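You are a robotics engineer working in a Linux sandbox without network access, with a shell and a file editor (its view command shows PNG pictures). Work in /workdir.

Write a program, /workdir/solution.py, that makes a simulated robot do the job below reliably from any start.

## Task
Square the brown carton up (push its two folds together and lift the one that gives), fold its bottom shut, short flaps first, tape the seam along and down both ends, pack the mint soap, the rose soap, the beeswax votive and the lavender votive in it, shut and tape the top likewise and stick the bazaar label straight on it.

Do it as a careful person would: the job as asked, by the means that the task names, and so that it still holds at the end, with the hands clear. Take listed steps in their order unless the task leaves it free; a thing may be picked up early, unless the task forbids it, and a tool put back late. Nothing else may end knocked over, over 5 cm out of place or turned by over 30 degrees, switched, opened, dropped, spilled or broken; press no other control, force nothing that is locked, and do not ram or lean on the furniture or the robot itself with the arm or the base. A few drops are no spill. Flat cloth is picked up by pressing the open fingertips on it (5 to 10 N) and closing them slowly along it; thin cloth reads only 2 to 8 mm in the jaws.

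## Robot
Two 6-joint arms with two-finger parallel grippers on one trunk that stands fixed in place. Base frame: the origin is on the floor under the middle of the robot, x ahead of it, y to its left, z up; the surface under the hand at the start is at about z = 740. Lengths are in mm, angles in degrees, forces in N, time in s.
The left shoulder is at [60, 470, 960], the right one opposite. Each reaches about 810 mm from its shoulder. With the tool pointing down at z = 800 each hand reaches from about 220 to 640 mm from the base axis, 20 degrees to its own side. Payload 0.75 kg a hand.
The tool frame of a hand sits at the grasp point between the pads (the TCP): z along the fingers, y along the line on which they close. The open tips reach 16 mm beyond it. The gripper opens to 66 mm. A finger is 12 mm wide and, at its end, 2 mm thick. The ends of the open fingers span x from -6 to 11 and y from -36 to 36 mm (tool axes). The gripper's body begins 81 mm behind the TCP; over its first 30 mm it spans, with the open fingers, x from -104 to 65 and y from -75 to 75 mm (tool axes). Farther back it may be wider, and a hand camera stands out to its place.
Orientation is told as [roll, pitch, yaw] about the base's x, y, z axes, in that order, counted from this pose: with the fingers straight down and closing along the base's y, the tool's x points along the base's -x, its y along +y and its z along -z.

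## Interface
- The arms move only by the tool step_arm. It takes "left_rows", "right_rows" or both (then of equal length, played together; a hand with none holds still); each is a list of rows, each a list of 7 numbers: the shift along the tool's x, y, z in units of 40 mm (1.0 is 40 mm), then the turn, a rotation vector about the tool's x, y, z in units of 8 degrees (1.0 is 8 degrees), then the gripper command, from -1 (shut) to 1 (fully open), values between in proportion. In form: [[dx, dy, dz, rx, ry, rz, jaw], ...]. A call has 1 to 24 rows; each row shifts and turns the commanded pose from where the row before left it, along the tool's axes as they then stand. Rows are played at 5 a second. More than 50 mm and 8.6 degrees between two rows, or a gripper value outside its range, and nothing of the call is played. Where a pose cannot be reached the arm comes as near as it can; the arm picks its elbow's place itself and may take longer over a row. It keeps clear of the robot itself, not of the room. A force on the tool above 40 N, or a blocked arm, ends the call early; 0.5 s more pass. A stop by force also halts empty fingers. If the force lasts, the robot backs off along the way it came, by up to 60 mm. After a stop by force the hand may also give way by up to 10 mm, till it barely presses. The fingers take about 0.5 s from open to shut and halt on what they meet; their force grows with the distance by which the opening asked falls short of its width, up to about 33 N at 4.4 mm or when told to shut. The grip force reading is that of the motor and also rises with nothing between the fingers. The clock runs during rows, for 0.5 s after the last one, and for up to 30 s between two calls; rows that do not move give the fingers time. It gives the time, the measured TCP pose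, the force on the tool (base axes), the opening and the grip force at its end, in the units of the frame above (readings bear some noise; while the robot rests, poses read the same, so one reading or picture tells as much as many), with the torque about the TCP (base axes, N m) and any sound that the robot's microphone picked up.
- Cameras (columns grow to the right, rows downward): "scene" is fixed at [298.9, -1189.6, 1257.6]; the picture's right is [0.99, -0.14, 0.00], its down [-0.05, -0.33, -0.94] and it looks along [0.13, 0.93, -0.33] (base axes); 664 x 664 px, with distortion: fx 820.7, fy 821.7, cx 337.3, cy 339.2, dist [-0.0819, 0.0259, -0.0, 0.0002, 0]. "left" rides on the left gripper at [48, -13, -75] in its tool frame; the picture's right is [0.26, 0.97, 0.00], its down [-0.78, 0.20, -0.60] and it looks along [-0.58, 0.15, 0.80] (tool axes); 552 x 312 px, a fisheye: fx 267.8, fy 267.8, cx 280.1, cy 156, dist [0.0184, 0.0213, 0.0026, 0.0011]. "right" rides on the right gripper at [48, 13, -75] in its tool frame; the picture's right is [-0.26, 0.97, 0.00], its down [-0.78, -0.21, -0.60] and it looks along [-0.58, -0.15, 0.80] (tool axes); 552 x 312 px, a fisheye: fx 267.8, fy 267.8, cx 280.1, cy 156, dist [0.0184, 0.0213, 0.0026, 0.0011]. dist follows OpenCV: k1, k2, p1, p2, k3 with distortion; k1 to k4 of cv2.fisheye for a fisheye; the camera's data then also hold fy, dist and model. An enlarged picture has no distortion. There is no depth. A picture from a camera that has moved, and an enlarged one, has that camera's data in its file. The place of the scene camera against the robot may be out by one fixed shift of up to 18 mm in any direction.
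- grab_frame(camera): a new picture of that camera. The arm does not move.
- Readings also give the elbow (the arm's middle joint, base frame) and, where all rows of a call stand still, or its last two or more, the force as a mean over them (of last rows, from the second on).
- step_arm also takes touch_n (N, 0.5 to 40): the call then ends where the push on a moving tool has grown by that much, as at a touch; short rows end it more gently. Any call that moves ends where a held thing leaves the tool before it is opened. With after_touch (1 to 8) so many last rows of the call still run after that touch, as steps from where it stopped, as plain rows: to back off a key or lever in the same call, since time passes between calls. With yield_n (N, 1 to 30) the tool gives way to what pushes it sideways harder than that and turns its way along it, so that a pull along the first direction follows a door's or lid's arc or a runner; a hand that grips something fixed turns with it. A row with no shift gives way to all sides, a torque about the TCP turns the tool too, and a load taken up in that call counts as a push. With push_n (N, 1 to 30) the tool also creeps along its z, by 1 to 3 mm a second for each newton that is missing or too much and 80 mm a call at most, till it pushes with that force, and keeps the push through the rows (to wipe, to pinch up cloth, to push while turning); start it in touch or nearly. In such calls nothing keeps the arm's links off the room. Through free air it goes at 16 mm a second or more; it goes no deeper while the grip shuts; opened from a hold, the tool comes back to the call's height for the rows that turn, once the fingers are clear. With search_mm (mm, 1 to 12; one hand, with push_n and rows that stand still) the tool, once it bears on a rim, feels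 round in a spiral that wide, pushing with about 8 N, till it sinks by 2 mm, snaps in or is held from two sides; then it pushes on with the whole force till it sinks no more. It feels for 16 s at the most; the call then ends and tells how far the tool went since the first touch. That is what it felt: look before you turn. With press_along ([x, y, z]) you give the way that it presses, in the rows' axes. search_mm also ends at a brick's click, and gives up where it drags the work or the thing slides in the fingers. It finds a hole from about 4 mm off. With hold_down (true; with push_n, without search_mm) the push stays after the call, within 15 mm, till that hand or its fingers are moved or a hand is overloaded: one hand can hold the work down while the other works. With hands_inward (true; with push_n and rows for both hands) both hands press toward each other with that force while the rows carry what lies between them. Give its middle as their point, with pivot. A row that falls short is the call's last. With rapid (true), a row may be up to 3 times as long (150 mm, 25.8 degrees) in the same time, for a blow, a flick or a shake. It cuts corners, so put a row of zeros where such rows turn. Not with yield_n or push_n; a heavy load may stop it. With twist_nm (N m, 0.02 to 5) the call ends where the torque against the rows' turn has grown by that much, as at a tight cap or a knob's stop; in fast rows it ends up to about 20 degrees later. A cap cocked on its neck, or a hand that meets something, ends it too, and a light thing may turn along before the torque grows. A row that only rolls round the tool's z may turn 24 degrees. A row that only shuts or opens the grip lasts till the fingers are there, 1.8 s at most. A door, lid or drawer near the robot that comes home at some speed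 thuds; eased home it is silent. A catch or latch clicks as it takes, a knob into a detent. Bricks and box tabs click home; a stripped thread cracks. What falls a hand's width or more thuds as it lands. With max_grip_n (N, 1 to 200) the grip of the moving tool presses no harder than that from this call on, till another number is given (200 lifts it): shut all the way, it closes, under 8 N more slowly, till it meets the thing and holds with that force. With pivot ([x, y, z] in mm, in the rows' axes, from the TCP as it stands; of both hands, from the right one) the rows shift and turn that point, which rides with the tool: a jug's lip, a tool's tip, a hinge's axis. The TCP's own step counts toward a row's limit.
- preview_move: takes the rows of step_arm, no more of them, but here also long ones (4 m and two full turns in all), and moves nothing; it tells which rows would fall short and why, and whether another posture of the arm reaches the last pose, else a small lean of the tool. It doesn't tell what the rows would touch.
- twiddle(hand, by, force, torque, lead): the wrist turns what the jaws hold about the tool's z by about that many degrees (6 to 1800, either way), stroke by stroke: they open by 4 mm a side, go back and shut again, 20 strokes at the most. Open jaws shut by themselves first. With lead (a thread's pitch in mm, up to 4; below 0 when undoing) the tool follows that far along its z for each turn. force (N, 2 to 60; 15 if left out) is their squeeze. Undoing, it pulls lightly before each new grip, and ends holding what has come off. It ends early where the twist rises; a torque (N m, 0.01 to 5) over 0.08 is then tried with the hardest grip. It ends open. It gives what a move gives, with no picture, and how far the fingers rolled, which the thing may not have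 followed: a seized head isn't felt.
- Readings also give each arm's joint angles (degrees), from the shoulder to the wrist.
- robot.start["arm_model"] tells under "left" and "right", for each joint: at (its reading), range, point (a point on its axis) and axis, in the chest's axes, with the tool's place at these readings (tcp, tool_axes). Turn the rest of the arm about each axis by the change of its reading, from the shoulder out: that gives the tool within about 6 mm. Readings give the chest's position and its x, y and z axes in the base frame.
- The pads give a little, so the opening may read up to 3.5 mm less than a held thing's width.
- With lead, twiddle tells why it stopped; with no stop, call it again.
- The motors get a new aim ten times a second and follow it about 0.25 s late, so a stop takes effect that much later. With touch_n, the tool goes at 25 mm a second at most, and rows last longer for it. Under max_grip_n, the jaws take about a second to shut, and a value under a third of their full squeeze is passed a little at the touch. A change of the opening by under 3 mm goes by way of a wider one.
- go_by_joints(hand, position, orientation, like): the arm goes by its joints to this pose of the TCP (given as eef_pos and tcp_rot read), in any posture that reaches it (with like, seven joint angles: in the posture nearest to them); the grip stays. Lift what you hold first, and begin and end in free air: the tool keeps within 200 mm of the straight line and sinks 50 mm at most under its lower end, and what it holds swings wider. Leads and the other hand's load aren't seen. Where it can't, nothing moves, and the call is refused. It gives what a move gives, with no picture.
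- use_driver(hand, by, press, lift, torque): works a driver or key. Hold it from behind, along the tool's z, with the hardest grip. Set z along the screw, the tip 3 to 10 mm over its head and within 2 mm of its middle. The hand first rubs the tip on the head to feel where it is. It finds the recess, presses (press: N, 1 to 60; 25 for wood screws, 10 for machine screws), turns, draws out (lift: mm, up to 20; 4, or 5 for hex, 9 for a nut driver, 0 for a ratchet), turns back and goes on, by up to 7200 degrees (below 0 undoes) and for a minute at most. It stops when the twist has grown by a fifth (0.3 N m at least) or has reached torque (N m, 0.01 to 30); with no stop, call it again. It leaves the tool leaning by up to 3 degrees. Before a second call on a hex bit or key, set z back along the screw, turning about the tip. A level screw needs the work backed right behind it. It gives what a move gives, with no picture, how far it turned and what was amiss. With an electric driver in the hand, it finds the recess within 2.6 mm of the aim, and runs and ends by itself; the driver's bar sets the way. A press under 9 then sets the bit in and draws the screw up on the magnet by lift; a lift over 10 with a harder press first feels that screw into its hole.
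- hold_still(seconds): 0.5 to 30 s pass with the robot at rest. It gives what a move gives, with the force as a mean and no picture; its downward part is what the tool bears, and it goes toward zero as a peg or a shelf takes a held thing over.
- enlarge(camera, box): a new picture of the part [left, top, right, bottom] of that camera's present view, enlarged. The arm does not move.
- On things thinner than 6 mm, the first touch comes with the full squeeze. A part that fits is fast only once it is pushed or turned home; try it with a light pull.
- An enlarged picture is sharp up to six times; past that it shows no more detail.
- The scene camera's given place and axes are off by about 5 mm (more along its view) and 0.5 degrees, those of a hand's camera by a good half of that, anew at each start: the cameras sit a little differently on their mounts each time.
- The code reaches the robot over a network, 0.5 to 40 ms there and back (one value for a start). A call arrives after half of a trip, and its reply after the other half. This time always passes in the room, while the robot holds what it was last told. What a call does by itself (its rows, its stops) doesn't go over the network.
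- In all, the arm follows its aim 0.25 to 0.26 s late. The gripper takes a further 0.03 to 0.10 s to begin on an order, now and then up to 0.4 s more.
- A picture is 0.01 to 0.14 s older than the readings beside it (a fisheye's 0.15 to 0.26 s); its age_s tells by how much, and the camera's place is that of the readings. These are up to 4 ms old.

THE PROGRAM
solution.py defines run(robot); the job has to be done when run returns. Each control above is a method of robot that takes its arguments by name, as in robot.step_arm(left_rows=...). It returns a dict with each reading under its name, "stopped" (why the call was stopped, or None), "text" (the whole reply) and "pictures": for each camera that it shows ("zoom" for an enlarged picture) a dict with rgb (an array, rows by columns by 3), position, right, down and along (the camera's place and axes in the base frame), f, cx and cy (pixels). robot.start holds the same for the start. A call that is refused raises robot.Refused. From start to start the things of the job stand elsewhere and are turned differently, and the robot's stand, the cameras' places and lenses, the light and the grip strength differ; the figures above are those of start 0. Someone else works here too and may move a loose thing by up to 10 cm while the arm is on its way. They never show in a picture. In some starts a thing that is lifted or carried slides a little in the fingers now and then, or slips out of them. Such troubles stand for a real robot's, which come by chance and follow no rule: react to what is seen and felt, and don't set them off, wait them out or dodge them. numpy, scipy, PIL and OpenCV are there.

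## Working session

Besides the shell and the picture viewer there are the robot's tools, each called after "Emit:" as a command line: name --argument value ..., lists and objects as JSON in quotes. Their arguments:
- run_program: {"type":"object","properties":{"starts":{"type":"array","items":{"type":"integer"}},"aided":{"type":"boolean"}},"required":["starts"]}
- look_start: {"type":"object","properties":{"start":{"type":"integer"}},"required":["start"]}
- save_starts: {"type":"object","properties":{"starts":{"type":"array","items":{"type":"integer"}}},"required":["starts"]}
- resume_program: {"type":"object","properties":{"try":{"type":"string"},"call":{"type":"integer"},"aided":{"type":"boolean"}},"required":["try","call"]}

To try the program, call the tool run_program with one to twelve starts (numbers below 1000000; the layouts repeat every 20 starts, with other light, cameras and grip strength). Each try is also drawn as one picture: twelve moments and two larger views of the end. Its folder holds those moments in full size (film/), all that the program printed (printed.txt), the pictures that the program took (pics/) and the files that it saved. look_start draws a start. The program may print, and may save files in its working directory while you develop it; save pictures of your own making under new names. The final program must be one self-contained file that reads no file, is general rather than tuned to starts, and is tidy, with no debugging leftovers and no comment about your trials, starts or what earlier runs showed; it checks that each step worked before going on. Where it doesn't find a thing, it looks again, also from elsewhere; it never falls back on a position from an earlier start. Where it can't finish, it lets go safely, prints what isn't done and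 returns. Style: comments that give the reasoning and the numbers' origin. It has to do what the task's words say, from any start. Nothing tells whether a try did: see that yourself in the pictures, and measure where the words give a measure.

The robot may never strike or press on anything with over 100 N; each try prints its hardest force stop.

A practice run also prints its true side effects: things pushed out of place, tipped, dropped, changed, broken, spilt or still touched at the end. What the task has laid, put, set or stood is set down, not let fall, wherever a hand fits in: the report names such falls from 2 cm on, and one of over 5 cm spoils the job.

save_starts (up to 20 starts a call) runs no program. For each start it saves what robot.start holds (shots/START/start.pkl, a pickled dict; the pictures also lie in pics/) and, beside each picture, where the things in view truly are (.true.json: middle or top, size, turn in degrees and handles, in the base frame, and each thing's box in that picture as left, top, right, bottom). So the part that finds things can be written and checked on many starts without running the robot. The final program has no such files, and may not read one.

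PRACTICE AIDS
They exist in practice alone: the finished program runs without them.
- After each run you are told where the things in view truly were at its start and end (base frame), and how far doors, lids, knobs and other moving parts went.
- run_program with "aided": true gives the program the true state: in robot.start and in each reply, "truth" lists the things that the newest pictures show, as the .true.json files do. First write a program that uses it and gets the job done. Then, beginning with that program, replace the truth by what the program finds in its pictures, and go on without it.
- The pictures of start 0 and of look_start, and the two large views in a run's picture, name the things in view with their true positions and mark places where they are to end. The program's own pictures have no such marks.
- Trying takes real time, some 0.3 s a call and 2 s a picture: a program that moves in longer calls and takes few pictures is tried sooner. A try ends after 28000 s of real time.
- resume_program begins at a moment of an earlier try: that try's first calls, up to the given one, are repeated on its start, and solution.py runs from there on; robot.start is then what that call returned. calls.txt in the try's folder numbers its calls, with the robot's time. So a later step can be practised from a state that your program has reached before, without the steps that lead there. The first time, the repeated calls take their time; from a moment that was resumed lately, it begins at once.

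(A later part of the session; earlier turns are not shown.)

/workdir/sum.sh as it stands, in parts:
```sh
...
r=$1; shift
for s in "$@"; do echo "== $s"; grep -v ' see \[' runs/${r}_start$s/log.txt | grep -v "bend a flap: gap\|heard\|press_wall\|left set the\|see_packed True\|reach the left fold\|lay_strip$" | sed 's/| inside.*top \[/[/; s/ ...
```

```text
truly, at the start (base frame, mm): brown carton middle [423.0, -139.0, 742.0], turned -78.0 degrees; mint soap middle [397.0, 140.0, 753.0], turned -68.0 degrees; brown carton inside top [379.0, -148.0, 818.0], turned -78.0 degrees; rose soap middle [605.0, 219.0, 753.0], turned 108.0 degrees; beeswax votive middle [394.0, 236.0, 758.0], turned -138.0 degrees; lavender votive middle [431.0, 33.0, 758.0], turned -157.0 degrees; bazaar label middle [535.0, 99.0, 815.0], turned -101.0 degrees; brown carton left bottom flap middle [333.0, -122.0, 748.0], turned to 0.0 degrees (shut 90.0, open 0.0); brown carton front bottom flap middle [336.0, -157.0, 742.0], turned to 0.0 degrees (shut 90.0, open 0.0); brown carton left wall middle [416.0, -105.0, 748.0], turned to 2.0 degrees (shut 90.0, open 0.0); brown carton left top flap middle [499.0, -87.0, 748.0], turned to 0.0 degrees (shut 90.0, open 0.0); brown carton front top flap middle [510.0, -121.0, 742.0], turned to 0.0 degrees (shut 90.0, open 0.0); brown carton back bottom flap middle [367.0, -304.0, 751.0], turned to 0.0 degrees (shut 90.0, open 0.0); brown carton back wall middle [454.0, -286.0, 751.0], turned to 178.0 degrees (shut 90.0, open 0.0); brown carton right bottom flap middle [378.0, -338.0, 744.0], turned to -0.0 degrees (shut 90.0, open 0.0); brown carton right wall middle [461.0, -320.0, 744.0], turned to 2.0 degrees (shut 90.0, open 0.0)
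truly, at the end (base frame, mm): brown carton middle [459.0, -138.0, 792.0], turned -46.0 degrees; bazaar label middle [429.0, -174.0, 845.0], turned -135.0 degrees; brown carton back top flap middle [380.0, -222.0, 843.0], turned to 90.1 degrees (shut 90.0, open 0.0); brown carton right top flap middle [456.0, -247.0, 839.0], turned to 90.0 degrees (shut 90.0, open 0.0); brown carton back wall middle [353.0, -249.0, 792.0], turned to 92.6 degrees (shut 90.0, open 0.0); brown carton right wall middle [483.0, -274.0, 792.0], turned to 87.4 degrees (shut 90.0, open 0.0); brown carton front top flap middle [431.0, -164.0, 843.0], turned to 90.3 degrees (shut 90.0, open 0.0); red tape gun middle [537.0, -481.0, 769.0], turned 2.0 degrees; brown carton left top flap middle [356.0, -139.0, 839.0], turned to 90.1 degrees (shut 90.0, open 0.0); brown carton back bottom flap middle [380.0, -222.0, 742.0], turned to 90.0 degrees (shut 90.0, open 0.0); brown carton left wall middle [328.0, -113.0, 792.0], turned to 87.4 degrees (shut 90.0, open 0.0); label feeder middle [560.0, 94.0, 777.0], turned -101.0 degrees
truly, parts that move: brown carton left bottom flap turns from 90 (shut) to 0 (open) degrees: 0 at the start, 0 to 167.2 on the way, 89.7 at the end; brown carton front bottom flap turns from 90 (shut) to 0 (open) degrees: 0 at the start, -1.6 to 90.3 on the way, 90 at the end; brown carton left wall turns from 90 (shut) to 0 (open) degrees: 2 at the start, 2 to 126.2 on the way, 87.4 at the end; brown carton left top flap turns from 90 (shut) to 0 (open) degrees: 0 at the start, 0 to 167.3 on the way, 90.1 at the end; brown carton front top flap turns from 90 (shut) to 0 (open) degrees: 0 at the start, -41.6 to 90.3 on the way, 90.3 at the end; brown carton back bottom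 flap turns from 90 (shut) to 0 (open) degrees: 0 at the start, -13.2 to 90.3 on the way, 90 at the end; brown carton back wall turns from 90 (shut) to 0 (open) degrees: 178 at the start, 53.8 to 178 on the way, 92.6 at the end; brown carton right bottom flap turns from 90 (shut) to 0 (open) degrees: -0 at the start, -0.8 to 166.2 on the way, 89.7 at the end

start 71: the program ran to its end; ended at 1755 s after 934 calls; force stops 0; side effects: none; picture: runs/092_start71/film.png
truly, at the start (base frame, mm): brown carton middle [458.0, -155.0, 742.0], turned -62.0 degrees; mint soap middle [301.0, -13.0, 753.0], turned 81.0 degrees; brown carton inside top [419.0, -176.0, 818.0], turned -62.0 degrees; rose soap middle [318.0, 83.0, 753.0], turned -128.0 degrees; beeswax votive middle [417.0, 96.0, 758.0], turned 5.0 degrees; lavender votive middle [491.0, 15.0, 758.0], turned -50.0 degrees; bazaar label middle [543.0, 151.0, 815.0], turned -96.0 degrees; brown carton left bottom flap middle [367.0, -164.0, 748.0], turned to 0.0 degrees (shut 90.0, open 0.0); brown carton front bottom flap middle [380.0, -197.0, 742.0], turned to 0.0 degrees (shut 90.0, open 0.0); brown carton left wall middle [442.0, -124.0, 748.0], turned to 2.0 degrees (shut 90.0, open 0.0); label feeder middle [569.0, 148.0, 777.0], turned -96.0 degrees; brown carton left top flap middle [517.0, -85.0, 748.0], turned to 0.0 degrees (shut 90.0, open 0.0); brown carton back bottom flap middle [449.0, -329.0, 751.0], turned to 0.0 degrees (shut 90.0, open 0.0); brown carton front top flap middle [537.0, -114.0, 742.0], turned to 0.0 degrees (shut 90.0, open 0.0); brown carton back wall middle [528.0, -288.0, 751.0], turned to 178.0 degrees (shut 90.0, open 0.0); brown carton right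 bottom flap middle [469.0, -359.0, 744.0], turned to -0.0 degrees (shut 90.0, open 0.0)
truly, at the end (base frame, mm): brown carton middle [454.0, -150.0, 792.0], turned -47.0 degrees; bazaar label middle [421.0, -184.0, 845.0], turned -137.0 degrees; brown carton back top flap middle [373.0, -233.0, 843.0], turned to 90.1 degrees (shut 90.0, open 0.0); brown carton right top flap middle [448.0, -260.0, 838.0], turned to 91.2 degrees (shut 90.0, open 0.0); brown carton back wall middle [345.0, -259.0, 792.0], turned to 92.6 degrees (shut 90.0, open 0.0); brown carton right wall middle [475.0, -287.0, 792.0], turned to 87.4 degrees (shut 90.0, open 0.0); brown carton front top flap middle [426.0, -176.0, 843.0], turned to 90.3 degrees (shut 90.0, open 0.0); brown carton left top flap middle [351.0, -149.0, 838.0], turned to 91.9 degrees (shut 90.0, open 0.0); brown carton right bottom flap middle [448.0, -260.0, 745.0], turned to 89.7 degrees (shut 90.0, open 0.0); red tape gun middle [548.0, -518.0, 769.0], turned 12.0 degrees; label feeder middle [569.0, 148.0, 777.0], turned -96.0 degrees; brown carton left wall middle [323.0, -123.0, 792.0], turned to 87.4 degrees (shut 90.0, open 0.0)
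truly, parts that move: brown carton left bottom flap turns from 90 (shut) to 0 (open) degrees: 0 at the start, 0 to 168.8 on the way, 89.7 at the end; brown carton front bottom flap turns from 90 (shut) to 0 (open) degrees: 0 at the start, -1.5 to 90.3 on the way, 90 at the end; brown carton left wall turns from 90 (shut) to 0 (open) degrees: 2 at the start, 2 to 127.3 on the way, 87.4 at the end; brown carton left top flap turns from 90 (shut) to 0 (open) degrees: 0 at the start, -0.1 to 172 on the way, 91.9 at the end; brown carton back bottom flap turns from 90 (shut) to 0 (open) degrees: 0 at the start, -2.2 to 90.4 on the way, 90 at the end; brown carton front top flap turns from 90 (shut) to 0 (open) degrees: 0 at the start, -36.5 to 90.4 on the way, 90.3 at the end; brown carton back wall turns from 90 (shut) to 0 (open) degrees: 178 at the start, 52.7 to 178 on the way, 92.6 at the end; brown carton right bottom flap turns from 90 (shut) to 0 (open) degrees: -0 at the start, -0 to 162.2 on the way, 89.7 at the end

start 73: the program ran to its end; ended at 1188 s after 656 calls; force stops 0; side effects: bazaar carton back bottom is still touched; bazaar carton front bottom is still touched; bazaar gun is still touched; picture: runs/092_start73/film.png
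truly, at the start (base frame, mm): brown carton middle [460.0, -50.0, 742.0], turned -90.0 degrees; mint soap middle [413.0, 246.0, 753.0], turned -174.0 degrees; brown carton inside top [415.0, -50.0, 818.0], turned -90.0 degrees; rose soap middle [516.0, 263.0, 753.0], turned -86.0 degrees; beeswax votive middle [401.0, 97.0, 758.0], turned 82.0 degrees; lavender votive middle [643.0, 102.0, 758.0], turned 173.0 degrees; bazaar label middle [625.0, 220.0, 815.0], turned -90.0 degrees; brown carton front bottom flap middle [371.0, -50.0, 742.0], turned to 0.0 degrees (shut 90.0, open 0.0); brown carton left bottom flap middle [375.0, -15.0, 748.0], turned to 0.0 degrees (shut 90.0, open 0.0); brown carton back bottom flap middle [371.0, -200.0, 751.0], turned to 0.0 degrees (shut 90.0, open 0.0); brown carton left wall middle [460.0, -15.0, 748.0], turned to 2.0 degrees (shut 90.0, open 0.0); brown carton right bottom flap middle [375.0, -235.0, 744.0], turned to -0.0 degrees (shut 90.0, open 0.0); brown carton back wall middle [460.0, -200.0, 751.0], turned to 178.0 degrees (shut 90.0, open 0.0); brown carton right wall middle [460.0, -235.0, 744.0], turned to 2.0 degrees (shut 90.0, open 0.0); brown carton left top flap middle [545.0, -15.0, 748.0], turned to 0.0 degrees (shut 90.0, open 0.0); brown carton front top flap middle [549.0, -50.0, 742.0], turned to 0.0 degrees (shut 90.0, open 0.0)
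truly, at the end (base frame, mm): brown carton middle [347.0, -252.0, 866.0], turned -45.0 degrees; brown carton inside top [401.0, -198.0, 911.0], turned -45.0 degrees; beeswax votive middle [402.0, 135.0, 758.0], turned 82.0 degrees; lavender votive middle [643.0, 102.0, 758.0], turned 173.0 degrees; bazaar label middle [625.0, 220.0, 815.0], turned -90.0 degrees; brown carton left bottom flap middle [350.0, -149.0, 912.0], turned to 92.1 degrees (shut 90.0, open 0.0); red tape gun middle [512.0, -451.0, 834.0], turned 11.0 degrees; brown carton front bottom flap middle [374.0, -225.0, 917.0], turned to 90.4 degrees (shut 90.0, open 0.0); brown carton back bottom flap middle [433.0, -175.0, 917.0], turned to 90.4 degrees (shut 90.0, open 0.0); brown carton left wall middle [324.0, -121.0, 866.0], turned to 87.4 degrees (shut 90.0, open 0.0); brown carton back wall middle [459.0, -148.0, 866.0], turned to 92.6 degrees (shut 90.0, open 0.0); brown carton right bottom flap middle [457.0, -251.0, 913.0], turned to 90.9 degrees (shut 90.0, open 0.0); brown carton left top flap middle [324.0, -121.0, 781.0], turned to 0.3 degrees (shut 90.0, open 0.0); brown carton front top flap middle [347.0, -252.0, 778.0], turned to 1.2 degrees (shut 90.0, open 0.0); brown carton back top flap middle [459.0, -148.0, 778.0], turned to 0.6 degrees (shut 90.0, open 0.0); brown carton right wall middle [483.0, -279.0, 866.0], turned to 87.4 degrees (shut 90.0, open 0.0)
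truly, parts that move: brown carton front bottom flap turns from 90 (shut) to 0 (open) degrees: 0 at the start, -1.6 to 90.4 on the way, 90.4 at the end; brown carton left bottom flap turns from 90 (shut) to 0 (open) degrees: 0 at the start, 0 to 168.5 on the way, 92.1 at the end; brown carton back bottom flap turns from 90 (shut) to 0 (open) degrees: 0 at the start, -2.3 to 90.4 on the way, 90.4 at the end; brown carton left wall turns from 90 (shut) to 0 (open) degrees: 2 at the start, 2 to 126.4 on the way, 87.4 at the end; brown carton right bottom flap turns from 90 (shut) to 0 (open) degrees: -0 at the start, -0 to 168.9 on the way, 90.9 at the end; brown carton back wall turns from 90 (shut) to 0 (open) degrees: 178 at the start, 53.6 to 178 on the way, 92.6 at the end; brown carton right wall turns from 90 (shut) to 0 (open) degrees: 2 at the start, 2 to 126.4 on the way, 87.4 at the end; brown carton left top flap turns from 90 (shut) to 0 (open) degrees: 0 at the start, 0 to 0.5 on the way, 0.3 at the end

start 74: the program ran to its end; ended at 1885 s after 996 calls; force stops 0; side effects: none; picture: runs/092_start74/film.png
truly, at the start (base frame, mm): brown carton middle [486.0, -128.0, 742.0], turned -82.0 degrees; mint soap middle [468.0, 55.0, 753.0], turned 26.0 degrees; brown carton inside top [442.0, -135.0, 818.0], turned -82.0 degrees; rose soap middle [546.0, 149.0, 753.0], turned 175.0 degrees; beeswax votive middle [348.0, 116.0, 758.0], turned 92.0 degrees; lavender votive middle [439.0, 173.0, 758.0], turned -180.0 degrees; bazaar label middle [642.0, 61.0, 815.0], turned -65.0 degrees; brown carton left bottom flap middle [397.0, -106.0, 748.0], turned to 0.0 degrees (shut 90.0, open 0.0); brown carton front bottom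 flap middle [398.0, -141.0, 742.0], turned to 0.0 degrees (shut 90.0, open 0.0); brown carton left wall middle [481.0, -94.0, 748.0], turned to 2.0 degrees (shut 90.0, open 0.0); brown carton back bottom flap middle [420.0, -290.0, 751.0], turned to 0.0 degrees (shut 90.0, open 0.0); brown carton back wall middle [508.0, -277.0, 751.0], turned to 178.0 degrees (shut 90.0, open 0.0); brown carton left top flap middle [565.0, -81.0, 748.0], turned to 0.0 degrees (shut 90.0, open 0.0); brown carton front top flap middle [574.0, -115.0, 742.0], turned to 0.0 degrees (shut 90.0, open 0.0); brown carton back top flap middle [596.0, -264.0, 751.0], turned to 0.0 degrees (shut 90.0, open 0.0); red tape gun middle [484.0, -491.0, 769.0], turned 17.0 degrees
truly, at the end (base frame, mm): brown carton middle [452.0, -142.0, 792.0], turned -46.0 degrees; mint soap middle [399.0, -156.0, 759.0], turned 162.0 degrees; bazaar label middle [422.0, -178.0, 845.0], turned -136.0 degrees; brown carton back top flap middle [373.0, -226.0, 843.0], turned to 90.1 degrees (shut 90.0, open 0.0); brown carton right top flap middle [449.0, -251.0, 839.0], turned to 90.5 degrees (shut 90.0, open 0.0); brown carton back wall middle [346.0, -253.0, 792.0], turned to 92.6 degrees (shut 90.0, open 0.0); brown carton right wall middle [476.0, -278.0, 792.0], turned to 87.4 degrees (shut 90.0, open 0.0); red tape gun middle [493.0, -491.0, 769.0], turned 17.0 degrees; brown carton front top flap middle [424.0, -168.0, 843.0], turned to 90.3 degrees (shut 90.0, open 0.0); brown carton left top flap middle [349.0, -143.0, 839.0], turned to 90.2 degrees (shut 90.0, open 0.0); brown carton left wall middle [321.0, -117.0, 792.0], turned to 87.4 degrees (shut 90.0, open 0.0); brown carton front bottom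 flap middle [424.0, -168.0, 742.0], turned to 90.0 degrees (shut 90.0, open 0.0); brown carton left bottom flap middle [349.0, -143.0, 745.0], turned to 89.7 degrees (shut 90.0, open 0.0)
truly, parts that move: brown carton left bottom flap turns from 90 (shut) to 0 (open) degrees: 0 at the start, 0 to 172 on the way, 89.7 at the end; brown carton front bottom flap turns from 90 (shut) to 0 (open) degrees: 0 at the start, -1.5 to 90.4 on the way, 90 at the end; brown carton left wall turns from 90 (shut) to 0 (open) degrees: 2 at the start, 2 to 126.6 on the way, 87.4 at the end; brown carton back bottom flap turns from 90 (shut) to 0 (open) degrees: 0 at the start, -2.5 to 90.4 on the way, 90 at the end; brown carton back wall turns from 90 (shut) to 0 (open) degrees: 178 at the start, 53.4 to 178 on the way, 92.6 at the end; brown carton left top flap turns from 90 (shut) to 0 (open) degrees: 0 at the start, 0 to 163.7 on the way, 90.2 at the end; brown carton front top flap turns from 90 (shut) to 0 (open) degrees: 0 at the start, -34.5 to 90.4 on the way, 90.3 at the end; brown carton back top flap turns from 90 (shut) to 0 (open) degrees: 0 at the start, -46.6 to 90.3 on the way, 90.1 at the end

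start 76: the program ran to its end; ended at 1882 s after 1019 calls; force stops 0; side effects: none; picture: runs/092_start76/film.png
truly, at the start (base frame, mm): brown carton middle [373.0, -52.0, 742.0], turned -85.0 degrees; mint soap middle [372.0, 142.0, 753.0], turned 148.0 degrees; brown carton inside top [329.0, -56.0, 818.0], turned -85.0 degrees; rose soap middle [482.0, 272.0, 753.0], turned -118.0 degrees; beeswax votive middle [394.0, 234.0, 758.0], turned -167.0 degrees; lavender votive middle [544.0, 163.0, 758.0], turned 50.0 degrees; bazaar label middle [651.0, 159.0, 815.0], turned -89.0 degrees; brown carton left wall middle [370.0, -17.0, 748.0], turned to 2.0 degrees (shut 90.0, open 0.0); brown carton left bottom flap middle [286.0, -24.0, 748.0], turned to 0.0 degrees (shut 90.0, open 0.0); brown carton front bottom flap middle [285.0, -59.0, 742.0], turned to 0.0 degrees (shut 90.0, open 0.0); brown carton left top flap middle [455.0, -10.0, 748.0], turned to 0.0 degrees (shut 90.0, open 0.0); brown carton front top flap middle [462.0, -45.0, 742.0], turned to 0.0 degrees (shut 90.0, open 0.0); brown carton back wall middle [386.0, -202.0, 751.0], turned to 178.0 degrees (shut 90.0, open 0.0); brown carton back bottom flap middle [297.0, -209.0, 751.0], turned to 0.0 degrees (shut 90.0, open 0.0); brown carton back top flap middle [474.0, -194.0, 751.0], turned to 0.0 degrees (shut 90.0, open 0.0); label feeder middle [677.0, 159.0, 777.0], turned -89.0 degrees
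truly, at the end (base frame, mm): brown carton middle [453.0, -144.0, 792.0], turned -48.0 degrees; mint soap middle [399.0, -158.0, 759.0], turned 155.0 degrees; bazaar label middle [413.0, -175.0, 845.0], turned -138.0 degrees; brown carton back top flap middle [372.0, -226.0, 843.0], turned to 90.1 degrees (shut 90.0, open 0.0); brown carton right top flap middle [447.0, -253.0, 839.0], turned to 90.0 degrees (shut 90.0, open 0.0); brown carton back wall middle [344.0, -251.0, 792.0], turned to 92.6 degrees (shut 90.0, open 0.0); brown carton right wall middle [473.0, -281.0, 792.0], turned to 87.4 degrees (shut 90.0, open 0.0); brown carton front top flap middle [425.0, -169.0, 843.0], turned to 90.3 degrees (shut 90.0, open 0.0); brown carton left top flap middle [350.0, -142.0, 839.0], turned to 90.0 degrees (shut 90.0, open 0.0); brown carton back bottom flap middle [372.0, -226.0, 742.0], turned to 90.0 degrees (shut 90.0, open 0.0); red tape gun middle [567.0, -426.0, 769.0], turned 17.0 degrees; brown carton left wall middle [323.0, -115.0, 792.0], turned to 87.4 degrees (shut 90.0, open 0.0); brown carton front bottom flap middle [425.0, -169.0, 742.0], turned to 90.0 degrees (shut 90.0, open 0.0); brown carton left bottom flap middle [350.0, -142.0, 745.0], turned to 89.7 degrees (shut 90.0, open 0.0)
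truly, parts that move: brown carton left wall turns from 90 (shut) to 0 (open) degrees: 2 at the start, 2 to 125.6 on the way, 87.4 at the end; brown carton left bottom flap turns from 90 (shut) to 0 (open) degrees: 0 at the start, 0 to 167.6 on the way, 89.7 at the end; brown carton front bottom flap turns from 90 (shut) to 0 (open) degrees: 0 at the start, -1.5 to 90.4 on the way, 90 at the end; brown carton left top flap turns from 90 (shut) to 0 (open) degrees: 0 at the start, 0 to 172 on the way, 90 at the end; brown carton front top flap turns from 90 (shut) to 0 (open) degrees: 0 at the start, -40.7 to 90.3 on the way, 90.3 at the end; brown carton back wall turns from 90 (shut) to 0 (open) degrees: 178 at the start, 54.4 to 178 on the way, 92.6 at the end; brown carton back bottom flap turns from 90 (shut) to 0 (open) degrees: 0 at the start, -11.8 to 90.4 on the way, 90 at the end; brown carton back top flap turns from 90 (shut) to 0 (open) degrees: 0 at the start, -48.6 to 90.4 on the way, 90.1 at the end

start 78: the program ran to its end; ended at 1878 s after 1031 calls; force stops 0; side effects: none; picture: runs/092_start78/film.png
truly, at the start (base frame, mm): brown carton middle [393.0, -150.0, 742.0], turned -86.0 degrees; mint soap middle [375.0, 32.0, 753.0], turned 33.0 degrees; brown carton inside top [348.0, -153.0, 818.0], turned -86.0 degrees; rose soap middle [478.0, 137.0, 753.0], turned -128.0 degrees; beeswax votive middle [554.0, 20.0, 758.0], turned -124.0 degrees; lavender votive middle [617.0, -90.0, 758.0], turned 57.0 degrees; bazaar label middle [586.0, 134.0, 815.0], turned -86.0 degrees; brown carton back wall middle [403.0, -299.0, 751.0], turned to 178.0 degrees (shut 90.0, open 0.0); brown carton back bottom flap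 middle [315.0, -306.0, 751.0], turned to 0.0 degrees (shut 90.0, open 0.0); brown carton left wall middle [390.0, -115.0, 748.0], turned to 2.0 degrees (shut 90.0, open 0.0); brown carton front bottom flap middle [304.0, -156.0, 742.0], turned to 0.0 degrees (shut 90.0, open 0.0); brown carton back top flap middle [492.0, -293.0, 751.0], turned to 0.0 degrees (shut 90.0, open 0.0); brown carton left bottom flap middle [306.0, -121.0, 748.0], turned to 0.0 degrees (shut 90.0, open 0.0); brown carton front top flap middle [481.0, -144.0, 742.0], turned to 0.0 degrees (shut 90.0, open 0.0); brown carton left top flap middle [475.0, -109.0, 748.0], turned to 0.0 degrees (shut 90.0, open 0.0); label feeder middle [612.0, 136.0, 777.0], turned -86.0 degrees
truly, at the end (base frame, mm): brown carton middle [452.0, -148.0, 792.0], turned -48.0 degrees; bazaar label middle [416.0, -185.0, 845.0], turned -138.0 degrees; brown carton back top flap middle [370.0, -230.0, 843.0], turned to 90.2 degrees (shut 90.0, open 0.0); brown carton right top flap middle [445.0, -258.0, 838.0], turned to 91.7 degrees (shut 90.0, open 0.0); brown carton back wall middle [342.0, -255.0, 792.0], turned to 92.6 degrees (shut 90.0, open 0.0); brown carton right wall middle [471.0, -285.0, 792.0], turned to 87.4 degrees (shut 90.0, open 0.0); brown carton front top flap middle [424.0, -173.0, 843.0], turned to 90.3 degrees (shut 90.0, open 0.0); brown carton left top flap middle [349.0, -145.0, 839.0], turned to 90.1 degrees (shut 90.0, open 0.0); red tape gun middle [570.0, -528.0, 769.0], turned 2.0 degrees; brown carton left wall middle [323.0, -118.0, 792.0], turned to 87.4 degrees (shut 90.0, open 0.0); brown carton front bottom flap middle [424.0, -173.0, 742.0], turned to 90.0 degrees (shut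 90.0, open 0.0); brown carton left bottom flap middle [349.0, -145.0, 745.0], turned to 89.7 degrees (shut 90.0, open 0.0); label feeder middle [612.0, 136.0, 777.0], turned -86.0 degrees
truly, parts that move: brown carton back wall turns from 90 (shut) to 0 (open) degrees: 178 at the start, 53.5 to 178 on the way, 92.6 at the end; brown carton back bottom flap turns from 90 (shut) to 0 (open) degrees: 0 at the start, -12.9 to 90.4 on the way, 90 at the end; brown carton left wall turns from 90 (shut) to 0 (open) degrees: 2 at the start, 2 to 126.5 on the way, 87.4 at the end; brown carton front bottom flap turns from 90 (shut) to 0 (open) degrees: 0 at the start, -1.5 to 90.4 on the way, 90 at the end; brown carton back top flap turns from 90 (shut) to 0 (open) degrees: 0 at the start, -51.4 to 90.4 on the way, 90.2 at the end; brown carton left bottom flap turns from 90 (shut) to 0 (open) degrees: 0 at the start, 0 to 169.3 on the way, 89.7 at the end; brown carton front top flap turns from 90 (shut) to 0 (open) degrees: 0 at the start, -36.4 to 90.3 on the way, 90.3 at the end; brown carton left top flap turns from 90 (shut) to 0 (open) degrees: 0 at the start, 0 to 168.8 on the way, 90.1 at the end
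```

```bash
cd /workdir && cat runs/092_start63/log.txt | cut -c1-220; echo ======; sed -n '/is_taped False/,$p' runs/092_start73/log.txt | sed 's/np.float64//; s/array//' | cut -c1-200; echo =====; grep -i "trouble\|SKIP\|CAP\|STOP" runs/092_start*/log.txt | grep -v "start63\|start73\|row 14" | cut -c1-200; grep -c lay_strip runs/092_start*/log.txt | tr '\n' ' '
```

```text
  [61] take mint soap
   [70] right set the mint soap down: gap 24 worth 5 az 45 lean 28
  [95] push_open
   [130] see [383. -21. -95.  53.] 0.41 77
   [132] see [370. -51. -95.  65.] 0.31 82
   [134] see [367. -72. -95.  72.] 0.41 126
[134] trouble in square the carton : the carton is not seen lying
   [178] see [383. -22. -95.  53.] 0.42 76
   [180] see [368. -52. -95.  66.] 0.34 93
   [182] see [364. -72. -94.  72.] 0.39 121
[182] trouble in square the carton : the carton is not seen lying
   [240] see [383. -22. -95.  53.] 0.43 78
   [242] see [375. -49. -93.  64.] 0.29 76
   [244] see [367. -72. -95.  72.] 0.42 131
[244] trouble in square the carton : the carton is not seen lying
[244] TROUBLE square the carton the carton is not seen lying
======
    [218] is_taped False 0
  [218] bend left 3
  [218] carry False
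   [235] see [ 403. -198.  134.   88.   93.   -6.   93.   -1.] 0.75 241
   [259] see [ 400. -165.  133.   87.   92.   -5.   89.   47.] 0.75 261
  [259] bend right 1
   [276] see [ 374. -167.  134.   87.   91.   48.   87.   47.] 0.78 247
  [276] carry False
   [293] see [ 401. -198.  134.   88.   92.   48.   89.   47.] 0.79 226
   [300] see [ 397. -196.  134.   88.   92.   90.   89.   93.] 0.98 103
    [316] fit_gun (([-42., -17.,  -7.,  51.,   1.,  -0.]), (0.85)) 0
  [316] lay_strip
    [320] fit_gun (([-41., -18.,  -6.,  52.,   1.,  -0.]), (0.71)) 0
    [332] press_wall 11.75 0
    [342] fit_gun (([-43., -18.,  -7.,  51.,   0.,   0.]), (0.69)) 0
    [342] steer -4 0
    [349] fit_gun (([-45., -17.,  -4.,  49.,   1.,  -4.]), (0.63)) 0
    [349] steer -13 0
    [360] fit_gun (([-45., -17.,  -5.,  49.,   0.,  -2.]), (0.44)) 0
    [360] steer -8 0
    [370] press_wall -14.25 2
  [373] heard snap
   [397] see [ 399. -202.  134.   88.   92.   87.   89.   93.] 0.78 146
    contrast right 65/0 30/0 -
    contrast left - 10/0 0/0
    contrast right 58/0 35/1 -
    contrast left - 12/41 6/0
    [408] is_taped False 0
   [413] see [ 399. -202.  135.   88.   93.   91.   89.   95.] 0.97 107
    [428] fit_gun (([-42., -17.,  -5.,  52.,   1.,  -0.]), (0.83)) 0
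  [428] lay_strip
    [434] fit_gun (([-41., -18.,  -5.,  53.,   0.,  -0.]), (0.7)) 0
    [444] press_wall 9.25 0
    [455] fit_gun (([-43., -18.,  -4.,  53.,   0.,   1.]), (0.69)) 0
    [455] steer -2 0
    [462] fit_gun (([-42., -16.,  -4.,  50.,   0.,  -4.]), (0.68)) 0
    [462] steer -14 0
    [473] fit_gun (([-43., -17.,  -4.,  49.,   0.,  -1.]), (0.4)) 0
    [473] steer -8 0
    [483] press_wall -14.25 0
  [486] heard snap
   [509] see [ 401. -204.  135.   88.   93.   88.   89.   94.] 0.8 152
    contrast right 64/0 29/0 -
    contrast left - 10/0 0/0
    contrast right 56/0 35/0 -
    contrast left - 11/41 7/0
    [520] is_taped False 0
   [527] see [ 401. -204.  135.   88.   94.   90.   89.   94.] 0.97 109
    [542] fit_gun (([-45., -17.,  -7.,  51.,   1.,  -0.]), (0.81)) 0
  [542] lay_strip
    [548] fit_gun (([-43., -17.,  -6.,  51.,   0.,  -0.]), (0.67)) 0
    [559] press_wall 13.0 0
    [571] fit_gun (([-47., -18.,  -8.,  51.,   0.,   0.]), (0.64)) 0
    [571] steer -7 0
    [578] fit_gun (([-46., -16.,  -7.,  47.,   0.,  -4.]), (0.7)) 0
    [578] steer -19 0
  [583] heard snap, rip
    [590] fit_gun (([-48., -17.,  -5.,  46.,   0.,  -2.]), (0.41)) 0
    [590] steer -9 0
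    [597] press_wall -10.5 0
  [600] heard snap
   [621] see [ 401. -205.  135.   88.   94.   88.   89.   95.] 0.82 153
    contrast right 65/0 27/0 -
    contrast left - 11/0 1/0
    contrast right 57/0 35/1 -
    contrast left - 12/44 8/0
    [632] is_taped False 0
   [637] see [ 401. -204.  135.   88.   95.   91.   89.   93.] 0.98 109
    [654] fit_gun (([-42., -17.,  -5.,  52.,   1.,  -0.]), (0.82)) 0
[654] CAP shut and tape the bottom lay_strip
=====
runs/092_start61/log.txt:  [208] STOP stopped in row 15 (right hand): the held thing left the tool; the commanded pose
runs/092_start67/log.txt:  [55] STOP stopped in row 3 (left hand): the held thing left the tool; the commanded pose i
runs/092_start67/log.txt:  [657] STOP stopped in row 3 (right hand): the held thing left the tool; the commanded pose 
runs/092_start76/log.txt:  [460] STOP stopped in row 5 (left hand): the held thing left the tool; the commanded pose i
runs/092_start76/log.txt:[460] trouble in pack the mint soap : the left hand was stopped: stopped in row 5 (left hand): the held thing left the tool; the commanded pose is now the measured one
runs/092_start76/log.txt:  [566] STOP stopped in row 3 (left hand): the held thing left the tool; the commanded pose i
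runs/092_start78/log.txt:  [242] STOP stopped in row 16 (right hand): the held thing left the tool; the commanded pose
runs/092_start60/log.txt:2 runs/092_start61/log.txt:2 runs/092_start62/log.txt:2 runs/092_start63/log.txt:0 runs/092_start64/log.txt:2 runs/092_start65/log.txt:2 runs/092_start67/log.txt:2 runs/092_start71/log.txt:2 runs/092_start73/log.txt:4 runs/092_start74/log.txt:2 runs/092_start76/log.txt:2 runs/092_start78/log.txt:2 
```

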